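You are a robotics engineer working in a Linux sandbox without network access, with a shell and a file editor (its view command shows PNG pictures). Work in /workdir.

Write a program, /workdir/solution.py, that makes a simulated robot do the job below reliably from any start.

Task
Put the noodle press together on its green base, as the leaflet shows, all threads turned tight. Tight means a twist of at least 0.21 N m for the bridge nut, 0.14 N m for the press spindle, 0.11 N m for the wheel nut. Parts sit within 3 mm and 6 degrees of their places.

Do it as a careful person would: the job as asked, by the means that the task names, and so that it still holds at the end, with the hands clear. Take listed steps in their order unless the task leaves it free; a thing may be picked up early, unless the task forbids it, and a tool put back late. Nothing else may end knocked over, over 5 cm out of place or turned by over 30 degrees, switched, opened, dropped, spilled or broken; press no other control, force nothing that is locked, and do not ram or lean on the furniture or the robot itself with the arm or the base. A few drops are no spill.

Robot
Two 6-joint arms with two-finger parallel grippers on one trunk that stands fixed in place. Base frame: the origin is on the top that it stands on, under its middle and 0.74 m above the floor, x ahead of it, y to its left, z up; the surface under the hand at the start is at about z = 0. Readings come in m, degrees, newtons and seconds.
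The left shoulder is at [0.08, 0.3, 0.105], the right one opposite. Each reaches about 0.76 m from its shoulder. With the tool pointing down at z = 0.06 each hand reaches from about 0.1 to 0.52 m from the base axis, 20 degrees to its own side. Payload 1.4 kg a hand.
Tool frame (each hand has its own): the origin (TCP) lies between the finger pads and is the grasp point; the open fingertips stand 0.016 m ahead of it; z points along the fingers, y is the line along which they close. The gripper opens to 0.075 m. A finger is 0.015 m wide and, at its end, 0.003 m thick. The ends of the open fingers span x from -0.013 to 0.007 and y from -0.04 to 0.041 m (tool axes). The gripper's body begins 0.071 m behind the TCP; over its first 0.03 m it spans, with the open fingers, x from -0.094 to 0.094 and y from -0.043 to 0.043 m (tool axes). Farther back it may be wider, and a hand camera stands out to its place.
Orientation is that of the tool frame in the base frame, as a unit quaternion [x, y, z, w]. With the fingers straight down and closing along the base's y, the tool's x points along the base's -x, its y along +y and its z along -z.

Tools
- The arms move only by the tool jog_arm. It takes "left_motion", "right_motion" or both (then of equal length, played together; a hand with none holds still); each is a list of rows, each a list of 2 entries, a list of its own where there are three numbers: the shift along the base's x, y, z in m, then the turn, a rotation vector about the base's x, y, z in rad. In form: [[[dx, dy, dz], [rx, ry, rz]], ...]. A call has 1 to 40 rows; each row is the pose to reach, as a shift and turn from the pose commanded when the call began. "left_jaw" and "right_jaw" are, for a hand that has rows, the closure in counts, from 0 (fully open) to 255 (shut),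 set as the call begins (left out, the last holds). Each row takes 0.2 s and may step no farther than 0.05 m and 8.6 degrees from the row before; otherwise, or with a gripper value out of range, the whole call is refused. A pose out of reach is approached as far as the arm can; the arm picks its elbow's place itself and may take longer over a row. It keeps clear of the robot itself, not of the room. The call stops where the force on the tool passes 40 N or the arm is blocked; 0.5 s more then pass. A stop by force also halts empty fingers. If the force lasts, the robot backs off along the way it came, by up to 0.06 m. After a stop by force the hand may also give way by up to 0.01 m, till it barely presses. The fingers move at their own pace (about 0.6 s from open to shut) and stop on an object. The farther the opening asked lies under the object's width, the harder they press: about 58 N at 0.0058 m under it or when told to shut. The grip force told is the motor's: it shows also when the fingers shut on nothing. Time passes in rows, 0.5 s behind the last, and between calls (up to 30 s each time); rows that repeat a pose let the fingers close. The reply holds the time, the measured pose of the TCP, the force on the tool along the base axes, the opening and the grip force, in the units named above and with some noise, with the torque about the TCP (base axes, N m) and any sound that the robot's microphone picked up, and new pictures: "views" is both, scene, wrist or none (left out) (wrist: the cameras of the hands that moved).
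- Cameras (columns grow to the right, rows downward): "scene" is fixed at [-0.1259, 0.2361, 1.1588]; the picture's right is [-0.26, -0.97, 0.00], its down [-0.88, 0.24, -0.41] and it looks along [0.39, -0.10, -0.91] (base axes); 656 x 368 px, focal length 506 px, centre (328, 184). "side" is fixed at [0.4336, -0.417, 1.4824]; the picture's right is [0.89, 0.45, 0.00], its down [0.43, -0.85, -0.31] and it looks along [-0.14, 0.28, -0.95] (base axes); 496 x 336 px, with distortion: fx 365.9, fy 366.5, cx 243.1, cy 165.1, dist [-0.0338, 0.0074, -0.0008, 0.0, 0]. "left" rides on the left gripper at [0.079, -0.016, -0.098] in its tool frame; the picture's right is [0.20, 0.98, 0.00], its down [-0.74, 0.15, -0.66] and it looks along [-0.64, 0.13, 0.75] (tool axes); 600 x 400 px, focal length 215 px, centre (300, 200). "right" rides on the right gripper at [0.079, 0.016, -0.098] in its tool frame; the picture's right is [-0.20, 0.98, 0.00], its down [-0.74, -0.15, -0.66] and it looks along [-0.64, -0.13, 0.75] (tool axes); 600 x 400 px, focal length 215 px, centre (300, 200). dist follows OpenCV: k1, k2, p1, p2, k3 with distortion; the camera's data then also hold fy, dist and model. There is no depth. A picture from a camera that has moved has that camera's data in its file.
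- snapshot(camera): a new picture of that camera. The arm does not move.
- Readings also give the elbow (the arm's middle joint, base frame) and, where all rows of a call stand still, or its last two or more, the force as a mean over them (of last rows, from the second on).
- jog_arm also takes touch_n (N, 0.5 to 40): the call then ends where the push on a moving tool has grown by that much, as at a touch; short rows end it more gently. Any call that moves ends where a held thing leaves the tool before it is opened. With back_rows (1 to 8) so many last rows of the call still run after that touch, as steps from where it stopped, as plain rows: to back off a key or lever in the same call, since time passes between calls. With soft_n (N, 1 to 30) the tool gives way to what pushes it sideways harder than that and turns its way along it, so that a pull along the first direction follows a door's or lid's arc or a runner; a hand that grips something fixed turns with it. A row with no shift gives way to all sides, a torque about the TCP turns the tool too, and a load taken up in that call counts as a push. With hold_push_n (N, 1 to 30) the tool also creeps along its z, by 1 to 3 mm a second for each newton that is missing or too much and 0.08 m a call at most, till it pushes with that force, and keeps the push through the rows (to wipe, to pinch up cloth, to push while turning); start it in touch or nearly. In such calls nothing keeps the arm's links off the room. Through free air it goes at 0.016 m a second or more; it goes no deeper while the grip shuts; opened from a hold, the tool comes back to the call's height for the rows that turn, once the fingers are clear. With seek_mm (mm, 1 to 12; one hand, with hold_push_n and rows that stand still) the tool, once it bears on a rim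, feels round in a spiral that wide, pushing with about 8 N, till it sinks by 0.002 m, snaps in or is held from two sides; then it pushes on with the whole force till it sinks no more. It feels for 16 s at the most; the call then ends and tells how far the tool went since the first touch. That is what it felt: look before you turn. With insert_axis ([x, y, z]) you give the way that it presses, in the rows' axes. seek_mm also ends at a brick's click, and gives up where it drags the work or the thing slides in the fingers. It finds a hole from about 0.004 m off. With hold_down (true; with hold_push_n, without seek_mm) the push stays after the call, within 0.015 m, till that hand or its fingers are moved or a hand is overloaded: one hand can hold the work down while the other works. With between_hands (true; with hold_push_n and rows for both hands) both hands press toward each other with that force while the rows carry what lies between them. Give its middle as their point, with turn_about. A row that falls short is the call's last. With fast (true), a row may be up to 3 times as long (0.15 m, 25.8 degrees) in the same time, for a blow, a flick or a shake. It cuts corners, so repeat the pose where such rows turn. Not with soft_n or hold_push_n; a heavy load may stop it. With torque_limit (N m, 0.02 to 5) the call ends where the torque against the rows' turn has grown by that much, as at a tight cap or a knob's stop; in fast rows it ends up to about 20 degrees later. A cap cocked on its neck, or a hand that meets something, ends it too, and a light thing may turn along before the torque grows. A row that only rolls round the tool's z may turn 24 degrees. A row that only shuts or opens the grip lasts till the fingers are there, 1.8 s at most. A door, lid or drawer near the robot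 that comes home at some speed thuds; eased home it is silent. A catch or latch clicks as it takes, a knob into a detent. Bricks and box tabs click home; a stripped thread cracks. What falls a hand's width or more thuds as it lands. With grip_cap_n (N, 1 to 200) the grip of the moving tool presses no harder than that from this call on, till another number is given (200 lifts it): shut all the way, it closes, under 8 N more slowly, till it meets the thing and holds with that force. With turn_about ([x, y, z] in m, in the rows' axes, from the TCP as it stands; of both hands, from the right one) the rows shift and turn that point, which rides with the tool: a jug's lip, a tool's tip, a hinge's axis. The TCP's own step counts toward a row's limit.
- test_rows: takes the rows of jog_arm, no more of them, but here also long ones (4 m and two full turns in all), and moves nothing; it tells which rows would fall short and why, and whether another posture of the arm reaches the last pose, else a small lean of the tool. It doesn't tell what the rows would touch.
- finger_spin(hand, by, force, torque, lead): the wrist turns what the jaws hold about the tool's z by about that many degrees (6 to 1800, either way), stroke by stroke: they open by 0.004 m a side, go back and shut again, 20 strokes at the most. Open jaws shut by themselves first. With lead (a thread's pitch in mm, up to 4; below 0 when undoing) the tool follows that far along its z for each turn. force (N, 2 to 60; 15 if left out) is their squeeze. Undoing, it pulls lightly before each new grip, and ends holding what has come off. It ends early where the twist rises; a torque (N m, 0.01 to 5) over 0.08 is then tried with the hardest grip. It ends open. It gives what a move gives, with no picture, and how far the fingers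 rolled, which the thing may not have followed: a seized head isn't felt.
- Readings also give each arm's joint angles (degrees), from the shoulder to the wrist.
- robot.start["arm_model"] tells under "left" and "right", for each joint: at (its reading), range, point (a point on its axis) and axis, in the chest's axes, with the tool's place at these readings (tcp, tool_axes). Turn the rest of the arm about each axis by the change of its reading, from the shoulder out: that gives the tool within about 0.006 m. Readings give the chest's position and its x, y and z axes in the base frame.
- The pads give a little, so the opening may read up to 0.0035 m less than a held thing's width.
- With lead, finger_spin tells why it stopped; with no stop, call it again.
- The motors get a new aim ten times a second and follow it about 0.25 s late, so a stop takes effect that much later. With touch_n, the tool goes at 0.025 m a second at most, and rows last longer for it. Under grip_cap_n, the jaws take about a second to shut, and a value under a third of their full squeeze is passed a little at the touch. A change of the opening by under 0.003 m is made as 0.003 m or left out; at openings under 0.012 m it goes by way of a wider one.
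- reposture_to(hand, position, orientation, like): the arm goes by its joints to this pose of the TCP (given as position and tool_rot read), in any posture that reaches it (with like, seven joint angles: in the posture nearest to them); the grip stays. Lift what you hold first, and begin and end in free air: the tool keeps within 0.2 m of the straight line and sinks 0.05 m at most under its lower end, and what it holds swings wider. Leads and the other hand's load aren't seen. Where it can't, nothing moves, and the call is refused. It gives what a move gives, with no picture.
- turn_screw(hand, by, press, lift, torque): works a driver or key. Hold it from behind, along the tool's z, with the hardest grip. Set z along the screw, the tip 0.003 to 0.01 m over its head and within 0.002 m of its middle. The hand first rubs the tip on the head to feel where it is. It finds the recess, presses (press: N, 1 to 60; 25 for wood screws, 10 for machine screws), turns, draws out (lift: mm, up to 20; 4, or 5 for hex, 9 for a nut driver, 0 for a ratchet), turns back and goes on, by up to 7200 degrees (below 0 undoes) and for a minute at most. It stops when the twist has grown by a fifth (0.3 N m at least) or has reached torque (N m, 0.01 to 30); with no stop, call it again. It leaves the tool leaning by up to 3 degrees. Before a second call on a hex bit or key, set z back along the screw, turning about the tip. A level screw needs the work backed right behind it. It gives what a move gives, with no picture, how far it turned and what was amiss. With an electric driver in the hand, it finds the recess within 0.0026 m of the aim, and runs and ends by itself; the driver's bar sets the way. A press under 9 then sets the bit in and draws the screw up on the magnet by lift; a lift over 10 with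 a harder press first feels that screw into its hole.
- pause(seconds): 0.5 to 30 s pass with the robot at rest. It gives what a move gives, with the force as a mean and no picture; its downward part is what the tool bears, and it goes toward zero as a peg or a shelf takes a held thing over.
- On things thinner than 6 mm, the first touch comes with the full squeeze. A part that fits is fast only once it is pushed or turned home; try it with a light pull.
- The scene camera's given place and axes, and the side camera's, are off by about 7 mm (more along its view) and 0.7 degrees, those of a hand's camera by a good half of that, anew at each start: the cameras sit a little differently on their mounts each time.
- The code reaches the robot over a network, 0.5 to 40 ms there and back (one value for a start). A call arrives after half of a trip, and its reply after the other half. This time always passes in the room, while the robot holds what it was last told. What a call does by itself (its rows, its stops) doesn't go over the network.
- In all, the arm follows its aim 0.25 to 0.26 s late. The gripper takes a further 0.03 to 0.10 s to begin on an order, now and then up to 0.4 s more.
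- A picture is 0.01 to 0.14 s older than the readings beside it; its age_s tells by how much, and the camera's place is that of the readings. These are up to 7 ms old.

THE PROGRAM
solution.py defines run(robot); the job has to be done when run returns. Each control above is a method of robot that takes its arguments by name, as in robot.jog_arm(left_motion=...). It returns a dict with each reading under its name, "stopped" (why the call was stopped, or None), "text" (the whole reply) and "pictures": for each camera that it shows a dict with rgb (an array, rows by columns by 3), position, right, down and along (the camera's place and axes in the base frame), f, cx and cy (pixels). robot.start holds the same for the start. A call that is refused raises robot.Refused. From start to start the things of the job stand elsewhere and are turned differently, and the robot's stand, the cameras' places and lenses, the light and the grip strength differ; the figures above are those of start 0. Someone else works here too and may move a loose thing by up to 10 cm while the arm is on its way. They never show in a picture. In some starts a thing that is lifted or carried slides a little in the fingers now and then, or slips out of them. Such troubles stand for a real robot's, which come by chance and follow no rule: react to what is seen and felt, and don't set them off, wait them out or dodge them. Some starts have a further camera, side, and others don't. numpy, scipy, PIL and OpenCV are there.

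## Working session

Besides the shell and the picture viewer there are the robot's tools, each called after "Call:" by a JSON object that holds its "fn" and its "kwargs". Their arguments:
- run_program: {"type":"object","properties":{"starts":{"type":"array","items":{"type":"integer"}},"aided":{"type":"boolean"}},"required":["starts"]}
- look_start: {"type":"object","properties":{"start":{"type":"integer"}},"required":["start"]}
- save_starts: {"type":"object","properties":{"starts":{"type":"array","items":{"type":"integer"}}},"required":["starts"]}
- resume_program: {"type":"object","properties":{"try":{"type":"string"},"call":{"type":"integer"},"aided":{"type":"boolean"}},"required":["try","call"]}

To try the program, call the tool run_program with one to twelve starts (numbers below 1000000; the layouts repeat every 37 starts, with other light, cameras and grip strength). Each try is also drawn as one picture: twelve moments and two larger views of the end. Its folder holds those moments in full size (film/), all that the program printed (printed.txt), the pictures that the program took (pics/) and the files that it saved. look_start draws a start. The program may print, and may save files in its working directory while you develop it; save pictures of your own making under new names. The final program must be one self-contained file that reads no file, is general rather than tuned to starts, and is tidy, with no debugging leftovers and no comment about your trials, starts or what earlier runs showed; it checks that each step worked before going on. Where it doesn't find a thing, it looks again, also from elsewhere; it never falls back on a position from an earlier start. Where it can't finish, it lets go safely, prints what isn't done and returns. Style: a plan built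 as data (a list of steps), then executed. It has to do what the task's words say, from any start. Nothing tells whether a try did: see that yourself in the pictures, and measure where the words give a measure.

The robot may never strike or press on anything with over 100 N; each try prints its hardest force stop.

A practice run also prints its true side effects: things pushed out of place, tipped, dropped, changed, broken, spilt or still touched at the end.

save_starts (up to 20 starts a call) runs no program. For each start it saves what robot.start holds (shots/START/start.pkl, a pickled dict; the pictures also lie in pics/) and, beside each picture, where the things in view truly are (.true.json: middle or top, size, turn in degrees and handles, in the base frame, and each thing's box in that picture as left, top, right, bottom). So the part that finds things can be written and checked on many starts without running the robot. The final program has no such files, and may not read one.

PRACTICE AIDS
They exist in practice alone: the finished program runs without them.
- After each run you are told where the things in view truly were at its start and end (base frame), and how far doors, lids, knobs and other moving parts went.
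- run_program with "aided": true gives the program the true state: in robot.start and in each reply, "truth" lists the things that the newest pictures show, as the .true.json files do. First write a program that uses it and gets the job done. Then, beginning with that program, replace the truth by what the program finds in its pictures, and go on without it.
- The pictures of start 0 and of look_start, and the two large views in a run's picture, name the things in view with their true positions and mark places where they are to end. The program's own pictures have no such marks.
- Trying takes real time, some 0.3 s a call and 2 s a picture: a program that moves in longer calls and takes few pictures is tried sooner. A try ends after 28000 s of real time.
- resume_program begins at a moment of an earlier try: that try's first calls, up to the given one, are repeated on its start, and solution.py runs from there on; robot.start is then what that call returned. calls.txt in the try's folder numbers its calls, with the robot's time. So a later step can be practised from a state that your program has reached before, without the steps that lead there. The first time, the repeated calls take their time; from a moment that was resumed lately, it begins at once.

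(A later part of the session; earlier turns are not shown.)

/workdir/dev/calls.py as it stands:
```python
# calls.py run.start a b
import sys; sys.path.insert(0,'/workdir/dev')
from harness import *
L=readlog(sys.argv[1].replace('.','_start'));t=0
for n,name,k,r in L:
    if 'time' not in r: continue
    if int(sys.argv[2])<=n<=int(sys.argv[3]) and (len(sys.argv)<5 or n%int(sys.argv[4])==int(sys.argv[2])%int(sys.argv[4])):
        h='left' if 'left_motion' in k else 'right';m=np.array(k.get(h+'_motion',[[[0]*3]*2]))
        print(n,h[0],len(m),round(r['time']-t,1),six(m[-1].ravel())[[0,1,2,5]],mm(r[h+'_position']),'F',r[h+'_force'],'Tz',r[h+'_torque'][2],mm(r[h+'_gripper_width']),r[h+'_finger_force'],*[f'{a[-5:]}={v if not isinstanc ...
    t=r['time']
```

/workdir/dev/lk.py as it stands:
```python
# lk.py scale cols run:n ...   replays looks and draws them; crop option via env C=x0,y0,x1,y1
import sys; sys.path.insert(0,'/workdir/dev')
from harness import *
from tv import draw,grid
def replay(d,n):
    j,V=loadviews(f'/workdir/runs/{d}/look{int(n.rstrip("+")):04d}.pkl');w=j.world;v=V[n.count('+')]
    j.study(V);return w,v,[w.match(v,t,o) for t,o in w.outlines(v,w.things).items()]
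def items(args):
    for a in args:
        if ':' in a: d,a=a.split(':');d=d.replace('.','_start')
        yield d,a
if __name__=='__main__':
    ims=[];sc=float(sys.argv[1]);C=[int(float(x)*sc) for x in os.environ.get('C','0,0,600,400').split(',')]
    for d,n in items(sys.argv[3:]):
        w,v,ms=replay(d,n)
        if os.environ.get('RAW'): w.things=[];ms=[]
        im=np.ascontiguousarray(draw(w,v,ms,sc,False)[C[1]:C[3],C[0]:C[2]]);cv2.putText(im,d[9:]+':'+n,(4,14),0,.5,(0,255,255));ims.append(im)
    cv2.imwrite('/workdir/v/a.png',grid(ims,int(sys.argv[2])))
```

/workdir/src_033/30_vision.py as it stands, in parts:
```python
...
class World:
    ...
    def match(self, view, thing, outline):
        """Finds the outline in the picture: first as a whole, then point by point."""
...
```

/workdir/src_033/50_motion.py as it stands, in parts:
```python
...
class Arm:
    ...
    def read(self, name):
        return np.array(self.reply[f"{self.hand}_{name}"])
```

```bash
cd /workdir; cat src/30_vision.py
```

```text
# ---------------------------------------------------------------- pictures

def camera_mount(hand):
    side = SIDE[hand]
    axes = np.array([[0.203 * side, 0.9792, 0.0005], [-0.738, 0.153 * side, -0.657], [-0.6434, 0.133 * side, 0.754]])
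    return make_pose([0.0787, -0.0162 * side, -0.0977], Rotation.from_matrix(axes.T).as_matrix())


def sample(image, pixels, mode=cv2.INTER_LINEAR):
    """Values of an image at an array (n x m x 2) of picture coordinates."""
    pixels = (pixels - 0.5).astype(np.float32)
    return cv2.remap(image, pixels[..., 0], pixels[..., 1], mode, borderMode=cv2.BORDER_REPLICATE)


UNPAINTED = {"steel", "rim", "hole"}


def likeness(colour, rgb):
    """How much (0 to 1) colours look like a material; the table is about (1, 1, 1)."""
    red, green, blue = rgb[..., 0], rgb[..., 1], rgb[..., 2]
    warmth, verdure = (red - blue) / (red + 0.1), (green - red) / (green + 0.1)
    if colour == "green":
        return ramp(verdure, 0.14, 0.26) * ramp((green - blue) / (green + 0.1), 0.0, 0.08)
    if colour == "dark":
        return ramp(np.maximum(red, green), 0.62, 0.42) * ramp(warmth, 0.35, 0.2) * ramp(verdure, 0.24, 0.14)
    hue = (green - blue) / np.maximum(red - blue, 0.02)
    if colour == "red":
        return ramp(warmth, 0.25, 0.42) * ramp(hue, 0.3, 0.18)
    if colour == "wood":
        return ramp(warmth, 0.2, 0.34) * ramp(hue, 0.2, 0.32) * ramp(hue, 0.68, 0.56)
    return ramp(warmth, 0.25, 0.45) * ramp(hue, 0.46, 0.6)


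class View:
    """One picture, with what the arms read when it was taken."""

    def __init__(self, camera, picture, stances):
        self.camera, self.stances = camera, stances
        self.raw = np.asarray(picture["rgb"])
        self.focal = np.array([picture["f"], picture.get("fy", picture["f"])])
        self.centre = np.array([picture["cx"], picture["cy"]])
        self.bulge = picture["dist"][:2] if "dist" in picture else (0.0, 0.0)
        self.size = np.array(self.raw.shape[1::-1])
        self.rgb = self.open = None

    def develop(self, white):
        self.rgb = self.raw.astype(np.float32) / np.float32(white)

    def project(self, points):
        """Picture coordinates of points in the camera's frame."""
        flat = np.clip(points[..., :2] / np.maximum(points[..., 2:], 0.005), -20, 20)
        square = np.minimum((flat * flat).sum(-1, keepdims=True), 1.5)
        return flat * (1 + square * (self.bulge[0] + square * self.bulge[1])) * self.focal + self.centre

    def rays(self, pixels):
        flat = (pixels - self.centre) / self.focal
        square = (flat * flat).sum(-1, keepdims=True)
        flat = flat / (1 + square * (self.bulge[0] + square * self.bulge[1]))
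        return unit(np.concatenate([flat, np.ones_like(square)], -1))

    def mask_gripper(self, mount):
        """Notes which pixels show the room, not the camera's own gripper."""
        hidden = np.zeros(self.raw.shape[:2], np.uint8)
        if mount is not None:
            for slide, corners in GRIPPER_BLOCKS:
                points = on_gripper(self.camera, corners, slide, self.stances[self.camera].opening)
                pixels = self.project(carry(inverse(mount), points))
                cv2.fillConvexPoly(hidden, cv2.convexHull(pixels.astype(np.int32)), 1)
        hidden[[0, -1]] = hidden[:, [0, -1]] = 1
        self.open = cv2.distanceTransform(1 - hidden, cv2.DIST_L2, 3)

    def is_open(self, pixels, margin=3.0):
        column, row = np.moveaxis(np.clip(pixels, 0, self.size - 1).astype(int), -1, 0)
        return self.open[row, column] > margin

    def edge_scores(self, pixels, normals, colours, reach, scale=0.0):
        """Along each normal: the offsets, how well an outline fits at each, and the contrast."""
        offsets = np.arange(-reach - 3, reach + 3.1, 0.5)
        line = pixels[:, None] + normals[:, None] * offsets[:, None]
        aside = normals[:, None, ::-1] * [0.8, -0.8]
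        rgb = (sample(self.rgb, line - aside) + sample(self.rgb, line) + sample(self.rgb, line + aside)) / 3
        contrast = 2 * length(gaussian_filter1d(rgb, 1.2, axis=1, order=1))[:, 6:-6]
        score = contrast / (contrast + 0.1)
        for colour in set(colours) - {"steel"}:
            rows = colours == colour
            if colour in ("gripper", "hole"):
                grey = rgb[rows].mean(-1)
                score[rows] *= grey[:, 9:-3] > grey[:, 3:-9]
            elif colour == "rim":
                half = int(np.clip(2.5 + 2.5 * MM * scale, 3, 6))
                grey = gaussian_filter1d(rgb[rows].mean(-1), half / 4, axis=1)
                rises = [grey - np.roll(grey, by, 1) for by in (half, -half)]
                ridge = np.maximum(0.2 * sum(rises) + 0.6 * np.minimum(*rises), 0)
                contrast[rows] = (ridge + 0.2 * np.abs(rises[0] - rises[1]))[:, 6:-6]
                score[rows] = contrast[rows] / (contrast[rows] + 0.05)
            else:
                like, bright = likeness(colour, rgb[rows]), rgb[rows].max(-1)
                inside, outside = np.maximum(like[:, 3:-9], like[:, 1:-11]), like[:, 11:-1]
                if colour == "dark":
                    # A shadow is dark too, but less so.
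                    outside = outside * ramp(bright[:, 11:-1] / (bright[:, 1:-11] + 0.02), 1.7, 1.2)
                    score[rows] = contrast[rows] / (contrast[rows] + 0.13 * bright[:, 11:-1].clip(0.4, 0.77))
                score[rows] *= (0.55 + 0.45 * inside) * (1 - 0.8 * outside)
        return offsets[6:-6], score, contrast


# ---------------------------------------------------------------- what is believed, and how surely

class Belief:
    """A joint Gaussian over named blocks of unknowns."""

    def __init__(self):
        self.index, self.mean, self.cov = {}, np.zeros(0), np.zeros((0, 0))

    def __getitem__(self, key):
        return self.mean[self.index[key]]

    def put(self, key, spread, slope=None):
        """(Re)starts a block at zero: slope times the present errors, plus noise of its own."""
        noise = np.diag(np.square(spread)) if np.ndim(spread) == 1 else spread
        count = len(self.mean)
        slope = np.zeros((len(noise), count)) if slope is None else slope
        shared = slope @ self.cov
        self.cov = np.block([[self.cov, shared.T], [shared, shared @ slope.T + noise]])
        self.mean = np.r_[self.mean, np.zeros(len(noise))]
        self.index[key] = np.arange(count, len(self.mean))
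        self.drop()

    def observe(self, slope, miss, spread):
        """Takes in that some quantities, which now exceed their measured values by miss, move by this slope."""
        shared = slope @ self.cov
        gain = np.linalg.solve(shared @ slope.T + np.diag(np.square(spread * np.ones(len(miss)))), shared).T
        self.mean, self.cov = self.mean - gain @ miss, self.cov - gain @ shared

    def copy(self):
        twin = Belief()
        twin.index, twin.mean, twin.cov = dict(self.index), self.mean.copy(), self.cov.copy()
        return twin

    def drop(self, *keys):
        for key in keys:
            self.index.pop(key, None)
        kept = np.sort(np.concatenate(list(self.index.values())))
        self.mean, self.cov = self.mean[kept], self.cov[np.ix_(kept, kept)]
        self.index = {key: np.searchsorted(kept, rows) for key, rows in self.index.items()}


@dataclass(eq=False)
class Stance:
    """One resting posture of an arm."""
    hand: str
    q: np.ndarray
    opening: float


@dataclass(eq=False)
class Thing:
    """A thing whose pose is its anchor, in the base frame or its holder's, plus a believed error."""
    kind: str
    anchor: np.ndarray
    holder: str = None
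    fitted: bool = False
    lost: bool = False


Outline = namedtuple("Outline", "points pixels normals colours")
Match = namedtuple("Match", "view thing points normals targets weights")

# An arm's errors: joint offsets, skew of the tool, skew of the whole arm, sag per metre of lever.
ARM_SPREAD = np.r_[np.array([0.4, 0.7, 0.3, 3.2, 1.9, 3.4]) * DEG, spread_of(0.6, 0.15), spread_of(3, 0.7),
                   np.array([0.7, 0.7, 2, 2]) * DEG]
MOUNT_SPREAD = np.r_[2.7 * MM, 2.7 * MM, 4.7 * MM, np.full(3, 0.25 * DEG)]
STANCE_SPREAD = np.full(6, 0.08 * DEG)


def levers(links):
    """The levers on which the gripper's weight acts at the four middle joints."""
    body = carry(links[-1], np.array([[-0.03, 0, -0.1]]))[..., 0, :]
    return np.stack([np.cross(body - links[i][..., :3, 3], links[i][..., :3, JOINT_AXES[i]])[..., 2]
                     for i in range(1, 5)], -1)


def working_pose(hand):
    return shift(0.4, 0.3 * SIDE[hand], 0.1) @ turn(1, np.pi)


def arm_doubt(hand):
    """Covariance of an arm's errors; they nearly cancel in the tool's position at its working pose."""
    pose = working_pose(hand)
    mix = np.eye(len(ARM_SPREAD))
    moves = np.linalg.solve(twists(np.eye(3), pose[:3, 3]), joint_twists(link_poses(hand, solve_joints(hand, pose))))
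    mix[12:15, :6] = -moves[:3]
    return mix * ARM_SPREAD**2 @ mix.T


def arm_skews(hand, error):
    pivot = shift(*working_pose(hand)[:3, 3])
    return nudged(pivot, error[..., 12:18]) @ inverse(pivot), nudged(np.eye(4), error[..., 6:12])


def joint_errors(hand, q, error):
    return error[..., :6] + (error[..., 18:] * levers(link_poses(hand, q))) @ np.eye(6)[1:5]


def true_links(hand, q, error):
    """True poses of the links and the tool, given the joints' readings and the arm's errors."""
    whole, tool = arm_skews(hand, error)
    links = [whole @ link for link in link_poses(hand, q + joint_errors(hand, q, error))]
    return links[:6] + [links[6] @ tool]


def true_joints(hand, pose, error):
    """The joints' readings at which the tool truly has the pose."""
    whole, tool = arm_skews(hand, error)
    q = solve_joints(hand, inverse(whole) @ pose @ inverse(tool))
    return q - joint_errors(hand, q - error[:6], error)


class World:
    """The things, the arms' errors and the cameras' mounts, all estimated together from outlines."""

    def __init__(self):
        self.belief, self.things, self.stances = Belief(), [], {}
        self.mounts = {hand: camera_mount(hand) for hand in SIDE}
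        self.white, self.kept = {}, []
        for hand in SIDE:
            self.belief.put(("arm", hand), arm_doubt(hand))
            self.belief.put(("mount", hand), MOUNT_SPREAD)
            self.add("foot plate", shift(*arm_root(hand)[:2]), spread_of(1, 1))
        self.add("mast foot", np.eye(4), spread_of(1, 1))

    def note(self, reply):
        """Takes in the arms' readings.  Earlier stances are forgotten unless a kept view needs them."""
        for hand in SIDE:
            new, old = Stance(hand, read_joints(hand, reply), reply[hand + "_gripper_width"]), self.stances.get(hand)
            slope, kept = np.zeros((6, len(self.belief.mean))), 0.0
            if old:
                kept = 0.98 * np.exp(-length(new.q - old.q) / 0.5)
                slope[:, self.belief.index[old]] = kept * np.eye(6)
            error = slope @ self.belief.mean
            self.belief.put(new, STANCE_SPREAD * np.sqrt(1 - kept**2), slope)
            self.belief.mean[self.belief.index[new]] = error
            self.stances = {**self.stances, hand: new}
        needed = {stance for owner in [self, *self.kept] for stance in owner.stances.values()}
        self.belief.drop(*[key for key in self.belief.index if isinstance(key, Stance) and key not in needed])

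    def add(self, kind, pose, spread):
        thing = Thing(kind, pose)
        self.things.append(thing)
        self.belief.put(thing, spread)
        return thing

    def put(self, thing, pose, spread, on=None):
        """Starts afresh with the thing's pose; it shares the errors of a thing that it rests on."""
        thing.anchor = pose
        self.belief.put(thing, spread, on and np.linalg.solve(twists(np.eye(3), pose[:3, 3]), self.thing_at(on)[1]))

    def lose(self, thing):
        """From now on the thing's pose only tells over which spot of the table it was last."""
        self.hand_over(thing, None, spread_of(1, 1))
        thing.anchor[2, 3] = 0
        thing.lost, thing.fitted = True, False

    @property
    def present(self):
        return [thing for thing in self.things if not thing.lost]

    def the(self, kind):
        return next(thing for thing in self.things if thing.kind == kind)

    def hand_over(self, thing, holder, spread):
        """From now on the thing rides with this hand, or stands still."""
        (pose, slope), (frame, frame_slope) = self.thing_at(thing), self.frame_at(self.stances.get(holder))
        thing.anchor, thing.holder = inverse(frame) @ pose, holder
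        self.belief.put(thing, spread, np.linalg.solve(twists(frame[:3, :3], pose[:3, 3]), slope - frame_slope))

    def pinch(self, thing, points):
        """Takes in that these points of a held thing lie midway between the pads."""
        pose, slope = self.local(thing), np.zeros((len(points), len(self.belief.mean)))
        placed, across = carry(pose, points), np.tile([0.0, 1, 0], (len(points), 1))
        slope[:, self.belief.index[thing]] = np.c_[across, np.cross(placed - pose[:3, 3], across)]
        self.belief.observe(slope, placed[:, 1], 0.3 * MM)

    def loosen(self, thing, spread, pivot=None):
        """Allows for a small unseen motion of the thing, about its origin or a pivot (in its parent's frame)."""
        mix = twists(np.eye(3), np.zeros(3) if pivot is None else pivot - self.local(thing)[:3, 3])
        self.belief.cov[np.ix_(self.belief.index[thing], self.belief.index[thing])] += mix * spread**2 @ mix.T

    # Each of the next methods gives a pose and how it moves with the unknowns (6 x n).

    def arm_at(self, hand, q):
        """Where the tool truly is when the joints read q."""
        error, columns = self.belief["arm", hand], self.belief.index["arm", hand]
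        links = true_links(hand, q, error)
        pose, axes = links[-1], joint_twists(links)
        slope = np.zeros((6, len(self.belief.mean)))
        slope[:, columns] = np.c_[axes, twists(pose[:3, :3], pose[:3, 3]),
                                  twists(np.eye(3), working_pose(hand)[:3, 3] + error[12:15]), axes[:, 1:5] * levers(links)]
        return pose, slope

    def tool_at(self, stance):
        pose, slope = self.arm_at(stance.hand, stance.q + self.belief[stance])
        slope[:, self.belief.index[stance]] = slope[:, self.belief.index["arm", stance.hand][:6]]
        return pose, slope

    def camera_at(self, view):
        pose, slope = self.frame_at(view.stances.get(view.camera))
        pose = pose @ self.mount(view.camera)
        slope[:, self.belief.index["mount", view.camera]] = twists(pose[:3, :3], pose[:3, 3])
        return pose, slope

    def thing_at(self, thing, stances=None):
        frame, slope = self.frame_at((stances or self.stances).get(thing.holder))
        pose = frame @ self.local(thing)
        slope[:, self.belief.index[thing]] = twists(frame[:3, :3], pose[:3, 3])
        return pose, slope

    def frame_at(self, stance):
        return self.tool_at(stance) if stance else (np.eye(4), np.zeros((6, len(self.belief.mean))))

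    def mount(self, camera):
        return self.mounts[camera] @ nudged(np.eye(4), self.belief["mount", camera])

    def local(self, thing):
        return nudged(thing.anchor, self.belief[thing])

    def pose(self, thing):
        return self.thing_at(thing)[0] if thing.holder else self.local(thing)

    def tool(self, hand):
        return self.tool_at(self.stances[hand])[0]

    def view(self, camera, picture):
        """Prepares a picture: its colours are scaled so that the table is white."""
        if camera not in self.mounts:
            axes = np.array([picture["right"], picture["down"], picture["along"]]).T
            self.mounts[camera] = make_pose(picture["position"], Rotation.from_matrix(axes).as_matrix())
            self.belief.put(("mount", camera), 1.8 * MOUNT_SPREAD)
        view = View(camera, picture, self.stances)
        view.mask_gripper(self.mount(camera) if camera in SIDE else None)
        pose = self.camera_at(view)[0]
        pixels = np.mgrid[4:view.size[0]:8, 4:view.size[1]:8].reshape(2, -1).T
        rays = view.rays(pixels) @ pose[:3, :3].T
        spots = pose[:3, 3] - rays * pose[2, 3] / np.minimum(rays[:, 2:], -1e-3)
        rgb = cv2.blur(view.raw, (3, 3))[pixels[:, 1], pixels[:, 0]].astype(float)
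        plain = (rgb.min(1) > 0.72 * rgb.max(1)) & (rgb[:, 1] < 1.12 * rgb[:, 0]) & (rgb.max(1) < 248) & (rgb.min(1) > 60)
        table = rgb[plain & view.is_open(pixels, 12) & (length(spots[:, :2] - [0.33, 0]) < 0.6)]
        if len(table) > 100 or camera not in self.white:
            self.white[camera] = np.median(table if len(table) else rgb, 0)
        view.develop(self.white[camera])
        return view

    def outlines(self, view, things):
        """For each thing the part of its outline that the view should show."""
        camera = self.camera_at(view)[0]
        eye, seen = camera[:3, 3], inverse(camera)
        poses = {thing: self.thing_at(thing, view.stances)[0] for thing in dict.fromkeys([*self.present, *things])}
        eyes = {thing: carry(inverse(pose), eye[None])[0] for thing, pose in poses.items()}
        ways = np.array([middle_of(thing.kind, pose) - eye for thing, pose in poses.items()])
        spans = np.array([bounding_ball(thing.kind)[1] for thing in poses]) / length(ways)
        spans = np.where(spans < 1, np.arcsin(np.minimum(spans, 1)), np.pi)
        crossing = dict(zip(poses, np.arccos(np.clip(unit(ways) @ unit(ways).T, -1, 1)) < spans + spans[:, None]))
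        robot, outlines = self.robot_balls(view), {}
        for thing in [thing for thing in things if colour_of(thing.kind)]:
            pieces = SHAPES[thing.kind]
            pixel = max(length(eyes[thing] - 2 * bounding_ball(thing.kind)[0]), 0.05) / view.focal[0]
            contours = [piece_contour(piece, eyes[thing], 3 * pixel) for piece in pieces]
            points, facing = (np.vstack(values) for values in zip(*contours))
            colours = np.repeat([piece.colour for piece in pieces], [len(contour[0]) for contour in contours])
            placed = carry(poses[thing], points)
            beside = placed + facing @ poses[thing][:3, :3].T * 1.5 * length(placed - eye)[:, None] / view.focal[0]
            pixels = view.project(carry(seen, placed))
            shown = (carry(seen, placed)[:, 2] > 0.02) & view.is_open(pixels) & ~balls_hide(robot, eye, placed)
            for other in compress(poses, crossing[thing] & shown.any()):
                local = carry(inverse(poses[other]), beside)
                for piece in SHAPES[other.kind]:
                    alike = (colours == piece.colour) & (piece.colour not in UNPAINTED)
                    if other is not thing or piece.colour != "rim":
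                        shown &= piece_entry(piece, eyes[other], local) >= np.where(alike, np.inf, 1)
            if shown.sum() >= 5:
                along = view.project(carry(seen, placed + 1e-4 * unit(np.cross(beside - placed, placed - eye)))) - pixels
                normals = unit(along)[:, ::-1] * [-1, 1]
                outlines[thing] = Outline(*(values[shown] for values in (points, pixels, normals, colours)))
        return outlines

    def robot_balls(self, view):
        balls = [MAST_BALLS[:3]]
        for hand, stance in view.stances.items():
            balls += [foot_balls(hand), arm_balls(link_poses(hand, stance.q))]
            if hand != view.camera:
                balls.append(place_balls(self.tool_at(stance)[0], hand_balls(hand, stance.opening)))
        return np.vstack(balls)

    def pixel_slopes(self, view, camera, points, normals):
        """How far points (base frame) move along picture normals for a motion against the camera."""
        seen = carry(inverse(camera), points)
        depth, scaled = np.maximum(seen[:, 2:], 0.005), normals * view.focal
        pull = np.c_[scaled / depth, -(scaled * seen[:, :2]).sum(1, keepdims=True) / depth**2] @ camera[:3, :3].T
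        return view.project(seen), np.c_[pull, np.cross(points, pull)]

    def match(self, view, thing, outline):
        """Finds the outline in the picture: first as a whole, then point by point."""
        points, pixels, normals, colours = outline
        (camera, camera_slope), (pose, slope) = self.camera_at(view), self.thing_at(thing, view.stances)
        placed, relative = carry(pose, points), (slope - camera_slope) @ self.belief.cov @ (slope - camera_slope).T
        moves = self.pixel_slopes(view, camera, np.tile(placed.mean(0), (2, 1)), np.eye(2))[1]
        doubt = moves @ relative @ moves.T + np.eye(2) * 0.7**2
        reach = int(np.clip(3 * np.sqrt(np.linalg.eigvalsh(doubt)[1]), 2, 30))
        apart = self.pixel_slopes(view, camera, placed, normals)[1] - normals @ moves
        scale = view.focal[0] / carry(inverse(camera), placed)[:, 2]
        slack = np.hypot(0.9, np.where(colours == "rim", 1.2, 0.3) * MM * scale)
        width = np.minimum(np.hypot(1.5 * slack, 1.5 * np.sqrt((apart @ relative * apart).sum(1).clip(0))), 6)
        offsets, score, contrast = view.edge_scores(pixels, normals, colours, reach + int(2 * width.max()), np.median(scale))
        shifts = np.mgrid[-reach:reach + 1, -reach:reach + 1].reshape(2, -1).T
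        shifts = shifts[length(shifts) <= reach]
        columns = np.rint(2 * (shifts @ normals.T - offsets[0])).astype(int)
        total = maximum_filter1d(score, 1 + 2 * int(np.median(width) - 1), 1)[np.arange(len(score)), columns].mean(1)
        best = shifts[np.argmax(total - 0.012 * (shifts @ np.linalg.inv(doubt) * shifts).sum(1))]
        found, weights = nearest_edges(offsets, score, contrast, normals @ best, width[:, None])
        return Match(view, thing, points, normals / slack[:, None], ((pixels * normals).sum(1) + found) / slack, weights)

    def misfit(self, match, camera=None):
        """A match's distances (px) from the believed outline, and their slopes."""
        camera, camera_slope = camera or self.camera_at(match.view)
        pose, slope = (self.thing_at(match.thing, match.view.stances) if match.thing
                       else self.tool_at(match.view.stances[match.view.camera]))
        pixels, pull = self.pixel_slopes(match.view, camera, carry(pose, match.points), match.normals)
        return (pixels * match.normals).sum(1) - match.targets, pull, slope - camera_slope

    def adjust(self, prior, matches, softness):
        """Sets the belief to the prior (mean, information) improved by the matches."""
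        for width in (3 * softness, 1.5 * softness, softness):
            information, push = prior[1].copy(), prior[1] @ (self.belief.mean - prior[0])
            cameras = {view: self.camera_at(view) for view in {match.view for match in matches}}
            for match in matches:
                miss, pull, slope = self.misfit(match, cameras[match.view])
                weights = match.weights / (1 + (miss / width) ** 2) ** 2 / 0.35**2
                # A whole outline may be seen a little shifted or swollen.
                terms = np.c_[pull, miss, match.normals, np.ones(len(miss))]
                sums = terms.T @ (terms * weights[:, None])
                sums = sums[:7, :7] - sums[:7, 7:] @ np.linalg.solve(sums[7:, 7:] + np.eye(3) / 0.15**2, sums[7:, :7])
                used = np.flatnonzero(np.abs(slope).sum(0))
                information[np.ix_(used, used)] += slope[:, used].T @ sums[:6, :6] @ slope[:, used]
                push += slope.T @ sums[:6, 6]
            factor = cho_factor(information)
            self.belief.mean = self.belief.mean - cho_solve(factor, push)
        self.belief.cov = cho_solve(factor, np.eye(len(push)))

    def prior(self):
        return self.belief.mean.copy(), cho_solve(cho_factor(self.belief.cov), np.eye(len(self.belief.mean)))

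    def support(self, match):
        """How well (0 to 1) an outline was found where it is now believed to be."""
        return float(((np.abs(self.misfit(match)[0]) < 1.0) * np.sqrt(match.weights)).mean())

    def supports(self, matches):
        """For each thing that showed well enough to tell, its support over all views."""
        sums = {}
        for match in matches:
            sums[match.thing] = sums.get(match.thing, 0) + min(len(match.points), 40) * np.array([self.support(match), 1])
        return {thing: found / count for thing, (found, count) in sums.items() if count >= 12}

    def fit(self, views, things=None, prior=None, rounds=3):
        """Improves the belief by the outlines in the views; returns the matches."""
        prior = prior or self.prior()
        for left in range(rounds)[::-1]:
            matches = [self.match(view, thing, outline)
                       for view in views for thing, outline in self.outlines(view, things or self.present).items()]
            good = [match for match in matches if (np.sqrt(match.weights).mean() if left else self.support(match)) > 0.35]
            self.adjust(prior, good, 1.0 + 1.0 * left)
        return matches

    def try_poses(self, views, thing, poses, spread, to_beat):
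        """Puts the thing at the pose (in its parent's frame) that fits the views best, if one beats that support.

        Of poses that fit about equally well it takes the first.
        """
        before, best = self.belief, (to_beat, self.belief, thing.anchor)
        for pose in poses:
            self.belief = before.copy()
            self.put(thing, pose, spread)
            support = self.supports(self.fit(views, [thing])).get(thing, 0)
            if support > best[0]:
                best = support + 0.03, self.belief, pose
        _, self.belief, thing.anchor = best
        return self.belief is not before

    def fit_mount(self, views):
        """Finds how a hand's camera sits on its gripper from the gripper's outline."""
        hand, prior = views[0].camera, self.prior()
        points, tangents = gripper_contour(hand, views[0].stances[hand].opening)

        def outline():
            seen = inverse(self.mount(hand))
            pixels = views[0].project(carry(seen, points))
            return pixels, unit(views[0].project(carry(seen, points + 1e-4 * tangents)) - pixels)[:, ::-1] * [-1, 1]

        trials = np.mgrid[-10:10.1:1, -10:10.1:1, -16:16.1:1.6].reshape(3, -1).T * MM
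        pixels = views[0].project(carry(inverse(self.mounts[hand]), points) - trials[:, None])
        shade = cv2.GaussianBlur(np.mean([np.log(view.rgb.mean(2) + 0.1) for view in views], 0), (0, 0), 2)
        rise = (sample(np.dstack(np.gradient(shade)[::-1]), pixels) * outline()[1]).sum(2)
        self.belief.mean[self.belief.index["mount", hand][:3]] = trials[np.clip(rise, -0.02, 0.06).mean(1).argmax()]
        for reach in (4, 3, 2):
            pixels, normals = outline()
            scores = [view.edge_scores(pixels, normals, np.full(len(points), "gripper"), reach) for view in views]
            offsets, score, contrast = (np.mean(values, 0) for values in zip(*scores))
            found, weights = nearest_edges(offsets, score, contrast, np.zeros(len(points)), reach)
            self.adjust(prior, [Match(views[0], None, points, normals, (pixels * normals).sum(1) + found, weights)], reach / 3)
        for view in views:
            view.mask_gripper(self.mount(hand))


def balls_hide(balls, eye, points):
    centres = balls[:, :3] - eye
    along = unit(points - eye) @ centres.T
    return ((along > 0) & (along < length(points - eye)[:, None])
            & (length(centres) ** 2 - along**2 < balls[:, 3] ** 2)).any(1)


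def nearest_edges(offsets, score, contrast, expected, width):
    """For each row the best edge near the expected offset, and its weight (0: none)."""
    peak = np.zeros(score.shape, bool)
    peak[:, 1:-1] = (contrast[:, 1:-1] > contrast[:, :-2]) & (contrast[:, 1:-1] >= contrast[:, 2:])
    merit = score * peak * np.exp(-0.5 * ((offsets - expected[:, None]) / width) ** 2)
    rows, best = np.arange(len(score)), np.clip(merit.argmax(1), 1, len(offsets) - 2)
    before, at, after = (contrast[rows, best + i] for i in (-1, 0, 1))
    fine = np.clip(0.25 * (before - after) / np.minimum(before - 2 * at + after, -1e-9), -0.5, 0.5)
    return offsets[best] + fine, np.where(merit[rows, best] > 0.15, ramp(score[rows, best], 0.25, 0.7), 0)
```

```bash
cd /workdir/dev; export OMP_NUM_THREADS=1; python lk.py 1.2 2 033.55:611 613 646 695; awk '$1>=600 && $1<=618' ../runs/033_start55/notes.txt | cut -c1-200
```

```text
600 twist 0.33 32.2
602 twist 0.38 43.2
602 TIGHT 2106 [1.  4.3 2.6] -18 [1.2, -0.8, 0.9] 0.38 26.7 43.2
606 look lr sup 0.80 base 0.82 [ 0.   0.8  0.  -0.4  0.2  0. ] 
607 STATE done 13 t=1392
607 choose right 75 
611 look r sup 0.44 base -1.00 [-0.6  0.  -0.   0.   0.  -0.4] ALT
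613 look r sup 0.30 base -1.00 [ 0.  0. -0.  0.  0.  0.] 
617 look r sup 0.67 base -1.00 [ 1.1  0.2 -1.9  0.3  1.9  0.7] 
617 STATE picked 24.8 t=1412
618 !! stopped in row 7 (right hand): the held thing left the tool; the commanded pose is now the measured one
618 FIND
618 STATE find t=1414
```

View /workdir/v/a.png

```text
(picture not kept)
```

```bash
cd /workdir; cat > dev/t30.py <<'E'
import glob,re,sys
rows=[]
for f in sorted(glob.glob('/workdir/runs/03[0-9]_start*/notes.txt')):
    L=open(f).read().split('\n');kind='';after=False
    for i,l in enumerate(L):
        if l.startswith('STEP'): kind=l.split(' ',2)[2]
        if ' choose ' in l or ' TOW ' in l: after=2
        elif after and re.match(r'\d+ look [lr] sup',l):
            after-=1;s=float(l.split()[4]);gone="isn't where" in L[i+1]
            if gone: after=0
            if s<0.5 or gone: rows.append((kind,s,f.split('/')[3].replace('_start','.'),l.split()[0],'GONE' if gone else '',l[l.index('['):][:50]))
for r in sorted(rows): print(*r)
E
python dev/t30.py; grep -n "def least_support" -A6 src/40_find.py
```

```text
dough barrel 0.0 033.58 245 GONE [-0.1  0.1 -0.   0.   0.   0. ] 
drip pan 0.9 033.57 43 GONE [-11.4 -53.   -0.   -0.   -0.    5.4] ALT
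drip pan 0.91 031.44 41 GONE [83.4 22.8  0.  -0.  -0.   9.5] ALT
drip pan 0.96 033.54 41 GONE [-27.3 -43.9  -0.    0.    0.   12. ] ALT
hand wheel 0.0 033.50 719 GONE [0. 0. 0. 0. 0. 0.] 
hand wheel 0.48 033.61 767  [-0.2 -0.5  0.1 -0.   0.   2. ] ALT
hand wheel 0.85 033.53 848 GONE [ 0.1  0.1  0.1  0.  -0.  14.3] ALT
hand wheel 0.87 033.50 767 GONE [ -0.3  -0.3   0.   -0.    0.  -12.4] ALT
hand wheel 0.9 031.93 765 GONE [ -0.5  -0.2   0.1   0.1   0.  -12.1] ALT
hand wheel 0.93 031.43 785 GONE [  0.4  -1.1   0.3   0.1  -0.2 -28.7] ALT
hand wheel 0.94 033.54 873 GONE [-0.5 -0.3  0.1  0.  -0.2 26.5] ALT
hand wheel 0.94 033.59 806 GONE [ -0.1  -0.1   0.    0.   -0.1 -14.3] ALT
noodle sieve 0.84 031.65 73 GONE [ 54.9 -34.4   0.1  -0.    0.    2.7] ALT
noodle sieve 0.97 033.59 83 GONE [97.3  7.2  0.1  0.   0.   2.4] ALT
press spindle 0.0 033.48 628 GONE [ 0.1 -0.1 -0.  -0.  -0.   0. ] 
press spindle 0.09 033.53 783 GONE [ 0.  -0.1 -0.   0.  -0.  -0. ] 
press spindle 0.22 033.55 842 GONE [-0.1 -0.  -0.   0.   0.  -0. ] 
press spindle 0.24 033.58 725 GONE [ 0.5 -0.3  0.  -0.  -0.   0. ] 
press spindle 0.26 033.55 695 GONE [-0.1  0.  -0.   0.   0.  -0. ] 
press spindle 0.27 033.55 646 GONE [-0.   0.1 -0.   0.   0.   0. ] 
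press spindle 0.28 033.55 744 GONE [-0.1  0.  -0.   0.   0.  -0. ] 
press spindle 0.3 033.55 613  [ 0.  0. -0.  0.  0.  0.] 
press spindle 0.3 033.55 793 GONE [-0.1  0.  -0.   0.   0.  -0. ] 
press spindle 0.39 033.49 644  [-0.2 -1.6 -0.2 -0.1 -0.  -0.6] ALT
press spindle 0.39 033.49 646  [ 0.1  0.6 -0.  -0.  -0.   0.1] ALT
press spindle 0.44 033.55 611  [-0.6  0.  -0.   0.   0.  -0.4] ALT
press spindle 0.45 033.58 619 GONE [   5.6   77.9    0.6    0.1    1.5 -179.9] ALT
press spindle 0.46 031.44 731  [ 0.5 -1.2 -0.   0.   0.   0.2] ALT
press spindle 0.46 033.54 735  [-0.1 -0.5 -0.   0.  -0.   0.1] ALT
press spindle 0.48 031.43 695  [ 0.8 -1.5 -0.  -0.   0.   0.3] ALT
press spindle 0.48 033.48 640  [ 0.5  1.1 -0.   0.   0.   1.4] ALT
press spindle 0.48 033.50 600  [ 0.3  0.6 -0.  -0.  -0.   0.1] ALT
press spindle 0.49 031.43 669  [-0.5  0.8  0.1  0.  -0.  -1.3] ALT
press spindle 0.49 031.44 733  [ 0.1  1.4 -0.   0.   0.  -1.2] ALT
press spindle 0.49 033.48 638  [-1.2  0.2  0.  -0.  -0.  -1.2] ALT
press spindle 0.49 033.52 624  [-1.6  1.6  0.2 -0.1  0.1 -3.2] ALT
press spindle 0.49 033.61 673  [ 0.   0.1 -0.   0.   0.  -0.5] ALT
press spindle 0.52 033.53 779 GONE [  8.7 -11.4  76.7 147.6 103.   -2.4] ALT
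short pillar 0.4 031.47 146  [-0.4  1.4  0.1  0.  -0.   0. ] 
short pillar 0.47 031.47 144  [ 2.4 -7.5 -0.4  0.  -0.   0. ] 
thrust pad 0.0 031.93 298 GONE [ 0.  0.  0.  0. -0.  0.] 
327:def least_support(kind):
328-    """The support from which a thing counts as found; bare steel shows poorly against the table."""
329-    return 0.35 if colour_of(kind) == "steel" else 0.5
330-
331-
332-def locate(world, views, thing, reach, to_beat, tumbled=False, ruled_out=(), hunches=()):
333-    """Seeks a thing in the views, within reach of where it was; tells whether it is found."""
```

```bash
cd /workdir; for s in 58 54 53; do echo == $s; awk '/STEP 14/{f=1} /STEP 15/{f=0} f' runs/033_start$s/notes.txt | grep -v twist | cut -c1-190; done; echo == 59; awk '/STEP 11/{f=1} /STEP 12/{f=0} f' runs/033_start59/notes.txt | cut -c1-230
```

```text
== 58
STEP 14 press spindle
616 choose right 65 
619 look r sup 0.45 base -1.00 [   5.6   77.9    0.6    0.1    1.5 -179.9] ALT
TROUBLE press spindle: it isn't where it was
623 choose left 132 [ 0.23 -0.18]
627 look l sup 0.73 base -1.00 [-1.3  0.4  0.   0.  -0.   2.2] ALT
629 look l sup 0.74 base -1.00 [ 0.2  0.8 -0.  -0.   0.  -0.4] ALT
635 look l sup 0.80 base -1.00 [ 0.8  0.2  0.7  0.2 -2.1 -0. ] 
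635 STATE picked 25.0 t=1443
638 look lr sup 0.73 base 0.61 [-0.6  0.8  0.7 -0.8  2.1 -1.1] ALT
640 look lr sup 0.81 base -1.00 [ 0.3 -0.2 -0.3 -0.1  0.2 -0.2] 
651 look lr sup 0.29 base 0.18 [-0.4  1.1  0.   0.   0.  -2.1] 
654 choose right 75 
657 look r sup 0.62 base -1.00 [-0.2 -0.1  0.   0.8 -0.4 -0.3] ALT
659 look r sup 0.56 base -1.00 [ 0.3  0.3 -0.   0.   0.  -0.5] ALT
663 look r sup 0.74 base -1.00 [-0.2  0.2 -1.4  0.2  1.8  0.6] 
663 STATE picked 24.8 t=1489
665 !! stopped in row 6 (right hand): the arm was blocked; the commanded pose is now the measured one
TROUBLE press spindle: the arm was stopped on its way
668 look lr sup 0.48 base -1.00 [-0.5 -0.2  0.1  0.2  0.6 -0.1] ALT
670 look lr sup 0.73 base -1.00 [ 6.9  1.2 -8.3 -0.1  1.7 -0.1] ALT
680 look lr sup 0.71 base -1.00 [-8.  -1.3  9.7  0.2 -2.2  0.2] ALT
680 FEEL [32.6] [-5.8 10.7 32.6] 1 [3.0, 0.1, 3.3] -0.03 24.8 55.4
685 !! the right tool went since the first touch: [0.0002, 0.0001, -0.0019]
687 FELT [7.7] [-2.2  4.5  7.7] 1 [-5.0, -12.2, 0.3] 0.05 24.8 54.7
687 inserted [-2.2  4.5  7.7] 1 [-5.0, -12.2, 0.3] 0.05 24.8 54.7
688 look lr sup 0.81 base -1.00 [-0.8 -0.9 -4.  -0.9  5.1 -1.3] ALT
690 !! right hand out of reach, approached as far as the arm can: row 6 (row 6: the arm can't take that pose from this posture; short by 0.003 m and 1.0 degrees)
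690 pulled [11.  -7.1  3.5] -130 [-7.2, -11.1, -3.7] -0.09 25.0 55.3
694 look lr sup 0.78 base -1.00 [ 5.9 -1.4  0.9  0.5  0.3 -0. ] 
TROUBLE press spindle: it doesn't sit in its place
695 choose left 65 
696 !! right hand out of reach, approached as far as the arm can: row 6 (row 6: the arm can't take that pose from this posture; short by 0.011 m and 1.0 degrees)
TROUBLE press spindle: the arm was stopped on its way
696 choose left 65 
700 look l sup 0.60 base -1.00 [-3.9  1.6 -0.5 -0.  -0.  -0. ] ALT
702 look l sup 0.53 base -1.00 [-0.6 -0.5 -0.2  0.   0.   0. ] ALT
709 look l sup 0.50 base -1.00 [-0.4 -1.4 -1.6 -2.3 -3.3 -4.5] ALT
TROUBLE press spindle: the fingers didn't get it
709 choose left 65 
712 look l sup 0.66 base -1.00 [-4.  -4.4 -0.1  0.  -0.  -0. ] ALT
714 look l sup 0.57 base -1.00 [ 3.8  0.4 -0.1 -0.  -0.   0. ] ALT
722 look l sup 0.55 base -1.00 [-5.  -0.  -1.   1.5  2.1 -0.8] ALT
TROUBLE press spindle: the fingers didn't get it
722 choose left 65 
725 look l sup 0.24 base -1.00 [ 0.5 -0.3  0.  -0.  -0.   0. ] 
TROUBLE press spindle: it isn't where it was
730 look lr sup -1.00 base 0.88 [ 0.3 -0.1  0.  -0.  -0.   0. ] 
730 ON BASE True True [0.365 0.149 0.185] [([0.367, 0.146, 0.221], 0, [0.186, 0.257], -159.0)]
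730 STATE screw t=1615
736 look lr sup 0.74 base 0.77 [ 0.6  0.4  0.8  0.3 -0.1  1.6] 
stroke left 65 120
775 !! stopped in row 17 (left hand): the torque grew by the amount asked; the commanded pose is now the measured one
782 TIGHT 2049 [ 4.7 -0.7  4.8] -18 [1.8, -3.8, 0.8] 0.59 25.0 44.1
786 look lr sup 0.82 base 0.78 [ 0.3 -0.6 -0.3  0.2  0.2 -0. ] 
PLACED press spindle [ 0.9 -0.8 -0.2] [([0.367, 0.146, 0.212], 0, [0.176, 0.247], -23.0)]
787 STATE done 14 t=1891
== 54
STEP 14 press spindle
708 choose right -60 [ 0.45 -0.02]
712 look r sup 0.72 base -1.00 [-0.7 -2.6 -0.  -0.  -0.1 -1.2] ALT
714 look r sup 0.71 base -1.00 [0.4 0.3 0.  0.  0.  0.2] ALT
718 look r sup 0.80 base -1.00 [-0.4  0.1 -0.6 -0.1 -1.1 -0.3] 
718 STATE picked 24.8 t=1506
721 look lr sup 0.81 base 0.73 [ 0.4 -0.5  0.8  0.2  1.1  0.4] 
723 look lr sup 0.77 base 0.74 [ 0.7 -0.2  0.2  0.2  0.8  0.2] 
730 look lr sup 0.73 base 0.66 [-4.5  8.1 -0.  77.9 44.9 -0.1] ALT
731 choose left 65 
735 look l sup 0.46 base 0.84 [-0.1 -0.5 -0.   0.  -0.   0.1] ALT
737 look l sup 0.56 base 0.77 [-0.6  0.7 -0.   0.  -0.   0.8] ALT
742 look l sup 0.72 base 0.84 [-0.6  0.5  1.6 -0.4  0.5  0.1] 
742 STATE picked 24.8 t=1549
744 !! left hand out of reach, approached as far as the arm can: row 8 (row 8: joint 4 at its end (1 is at the shoulder); short by 0.003 m and 4.0 degrees)
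TROUBLE press spindle: the arm was stopped on its way
747 look lr sup 0.71 base 0.75 [ 0.  -0.2  0.1  0.1  0.3 -0.3] 
749 look lr sup 0.69 base 0.76 [ 0.3  0.  -0.4 -0.1  0.6 -0. ] 
757 look lr sup 0.76 base 0.75 [ 0.2 -0.2 -0.9  0.5  1.   0.1] 
757 inserted [ 1.   0.5 11.2] -1 [2.2, -1.7, 3.1] 0.0 24.8 51.4
758 look lr sup 0.71 base 0.74 [ 0.2 -0.1 -0.4  0.1  0.3 -0. ] 
760 pulled [-0.4 -0.5 11.2] -121 [-4.2, -3.0, -6.0] 0.06 24.8 50.8
764 look lr sup 0.65 base 0.77 [ 1.1  0.9  1.3 -0.1 -0.3  0. ] 
765 STATE screw t=1592
771 look lr sup 0.61 base 0.92 [-0.8  0.  -0.1  0.1 -0.1  0. ] 
stroke right 75 120
775 !! stopped in row 26 (right hand): the torque grew by the amount asked; the commanded pose is now the measured one
783 !! stopped in row 26 (right hand): the torque grew by the amount asked; the commanded pose is now the measured one
789 !! stopped in row 5 (right hand): the torque grew by the amount asked; the commanded pose is now the measured one
809 !! stopped in row 5 (right hand): the torque grew by the amount asked; the commanded pose is now the measured one
837 !! stopped in row 14 (right hand): the torque grew by the amount asked; the commanded pose is now the measured one
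843 !! stopped in row 4 (right hand): the torque grew by the amount asked; the commanded pose is now the measured one
853 !! stopped in row 25 (right hand): the torque grew by the amount asked; the commanded pose is now the measured one
863 TIGHT 2116 [ 0.1 -1.1  1.4] -19 [0.6, 0.1, 0.1] 0.3 25.1 29.8
867 look lr sup 0.83 base 0.92 [-0.4  0.3  0.3 -0.2  0.   0. ] 
PLACED press spindle [0.  0.9 0.3] [([0.359, 0.151, 0.212], 0, [0.176, 0.247], -112.0)]
868 STATE done 14 t=1922
== 53
STEP 14 press spindle
732 choose right 65 
735 look r sup 0.74 base 0.60 [-0.2  0.5 -0.3 -0.1 -0.  -0. ] ALT
737 look r sup 0.65 base 0.58 [-0.1  0.2 -0.  -0.  -0.   0.4] ALT
741 look r sup 0.85 base 0.58 [ 0.1 -0.2  0.1  0.1  0.1  0.4] 
741 STATE picked 25.0 t=1636
745 look lr sup 0.69 base -1.00 [ 0.2 -0.4 -0.3  0.3 -0.  -0.3] 
747 look lr sup 0.69 base -1.00 [ 0.   0.2  0.1 -0.1 -0.   0.3] 
755 look lr sup 0.78 base -1.00 [ 3.1  1.9 -3.3 -0.1  0.9  0.5] ALT
755 inserted [-1.2 -2.3 10.9] 0 [5.4, -0.6, 6.2] 0.03 25.0 55.0
756 look lr sup 0.75 base -1.00 [ 0.8  0.7 -0.8 -0.1  0.5  0.1] 
758 pulled [-3.1  2.5  9.6] -120 [0.6, -5.4, -7.9] -0.03 25.0 54.9
762 look lr sup 0.48 base -1.00 [-2.3  1.   0.4  0.6 -0.2  0. ] 
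TROUBLE press spindle: it doesn't sit in its place
763 choose left 75 
767 look l sup 0.54 base -1.00 [ 3.3 -2.5  0.2 -0.1 -0.3 -0.1] ALT
769 look l sup 0.58 base -1.00 [ 0.3 -0.   0.1  0.  -0.   0. ] ALT
776 look l sup 0.38 base -1.00 [-4.5  3.  -0.4  3.3  3.3  0.1] ALT
TROUBLE press spindle: the fingers didn't get it
776 choose left 65 
779 look l sup 0.52 base -1.00 [  8.7 -11.4  76.7 147.6 103.   -2.4] ALT
TROUBLE press spindle: it isn't where it was
780 choose left -75 [ 0.24 -0.11]
783 look l sup 0.09 base -1.00 [ 0.  -0.1 -0.   0.  -0.  -0. ] 
TROUBLE press spindle: it isn't where it was
787 look lr sup -1.00 base 0.89 [-0.1 -0.1  0.   0.  -0.  -0. ] 
787 ON BASE True True [ 0.359 -0.1    0.186] [([0.359, -0.101, 0.221], 0, [0.186, 0.257], 154.0)]
787 STATE screw t=1722
794 look lr sup 0.63 base -1.00 [ 0.   0.5 -0.4  0.8  0.   0.2] 
stroke right 65 125
830 !! stopped in row 8 (right hand): the torque grew by the amount asked; the commanded pose is now the measured one
838 TIGHT 2075 [0.8 2.3 4.3] -18 [2.6, -0.5, -0.4] 0.42 24.8 43.5
842 look lr sup 0.64 base -1.00 [0.  0.2 0.1 0.2 0.1 0. ] 
PLACED press spindle [-0.4 -1.1  0.1] [([0.359, -0.101, 0.212], 0, [0.176, 0.247], -86.0)]
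843 STATE done 14 t=2000
== 59
STEP 11 press bridge
421 choose left 40 
425 look l sup 0.96 base -1.00 [ 0.1  0.  -0.   0.1 -0.   0.3] 
427 look l sup 0.96 base -1.00 [-0.  -0.6 -0.   0.1 -0.1 -0. ] 
433 look l sup 0.82 base -1.00 [-0.1 -0.  -0.2 -0.2 -0.7  0.2] 
433 STATE picked 26.2 t=718
434 !! left hand out of reach, approached as far as the arm can: row 20 (row 20: the arm is stretched; short by 0.01 m and 1.0 degrees)
TROUBLE press bridge: the arm was stopped on its way
438 look lr sup 0.71 base 0.79 [-0.1  0.1  0.   0.2 -0.2  0.1] 
440 look lr sup 0.73 base 0.86 [-0.   0.   0.   0.   0.1 -0.1] 
443 look lr sup 0.80 base 0.85 [ 0.   0.1  0.1 -0.  -0.2  0.1] 
445 inserted [-0.9 -0.8  0.8] 0 [2.5, -0.3, 0.8] 0.01 26.2 52.1
446 look lr sup 0.66 base 0.64 [-0.   0.1  0.2  0.1 -0.3  0.1] 
453 centred [-0.9 -0.7  0.7] [ 0.2 -0.6  0.8] [-0.2 -0.1 -2. ]
457 look lr sup 0.63 base 0.68 [-0.   0.2  0.4  0.1 -0.1 -0.1] 
PLACED press bridge [ 0.  -0.5  0.3] [([0.36, 0.049, 0.195], 0, [0.183, 0.207], -90.0)]
458 STATE done 11 t=757
```

```bash
cd /workdir/dev; export OMP_NUM_THREADS=1; python calls.py 033.58 660 667 | cut -c1-260; python lk.py 0.8 4 033.58:651 651+ 668 668+ 670 670+ 688 688+ 694 694+ 033.53:762 762+
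```

```text
660 r 4 1.7 [  0.1  -1.7 -14.4  -0.8] [ 257.7 -208.3   20.3] F [0.1, 0.0, 0.7] Tz 0.0 43.0 0.0 
661 r 1 1.0 [0. 0. 0. 0.] [ 257.7 -207.8   20.1] F [0.0, 0.9, 1.6] Tz -0.01 24.8 55.1 cap_n=200 t_jaw=255 
662 r 7 1.9 [ 0.4  0.6 56.7 -0. ] [ 258.1 -207.6   71.3] F [0.4, 0.0, -1.8] Tz -0.03 24.8 54.7 
663 r 1 0.7 [0. 0. 0. 0.] [ 258.1 -207.5   71.3] F [-0.1, -0.5, -1.1] Tz 0.01 24.8 55.2 views=wrist 
664 r 26 6.0 [ 97.4 269.2 255.7  92. ] [360.3  60.9 322.7] F [-3.7, -0.6, -3.7] Tz -0.02 24.8 55.3 
665 r 6 2.2 [ -5.1  87.2 -40.   15.4] [355.3 138.  297.7] F [-2.0, -2.1, -2.4] Tz 0.03 24.8 54.8 stopped in row 6 (right hand): the arm was blocked; the commanded pose is now th
666 r 4 1.4 [ -5.   11.  -10.7   1.7] [350.5 147.5 292.6] F [0.6, 0.4, -1.6] Tz -0.06 24.8 54.8 
667 l 13 3.3 [  62.2 -157.1   -9.6  -74.6] [278.4 330.  289.1] F [-0.3, 0.9, 1.4] Tz -0.01 42.0 0.0 
```

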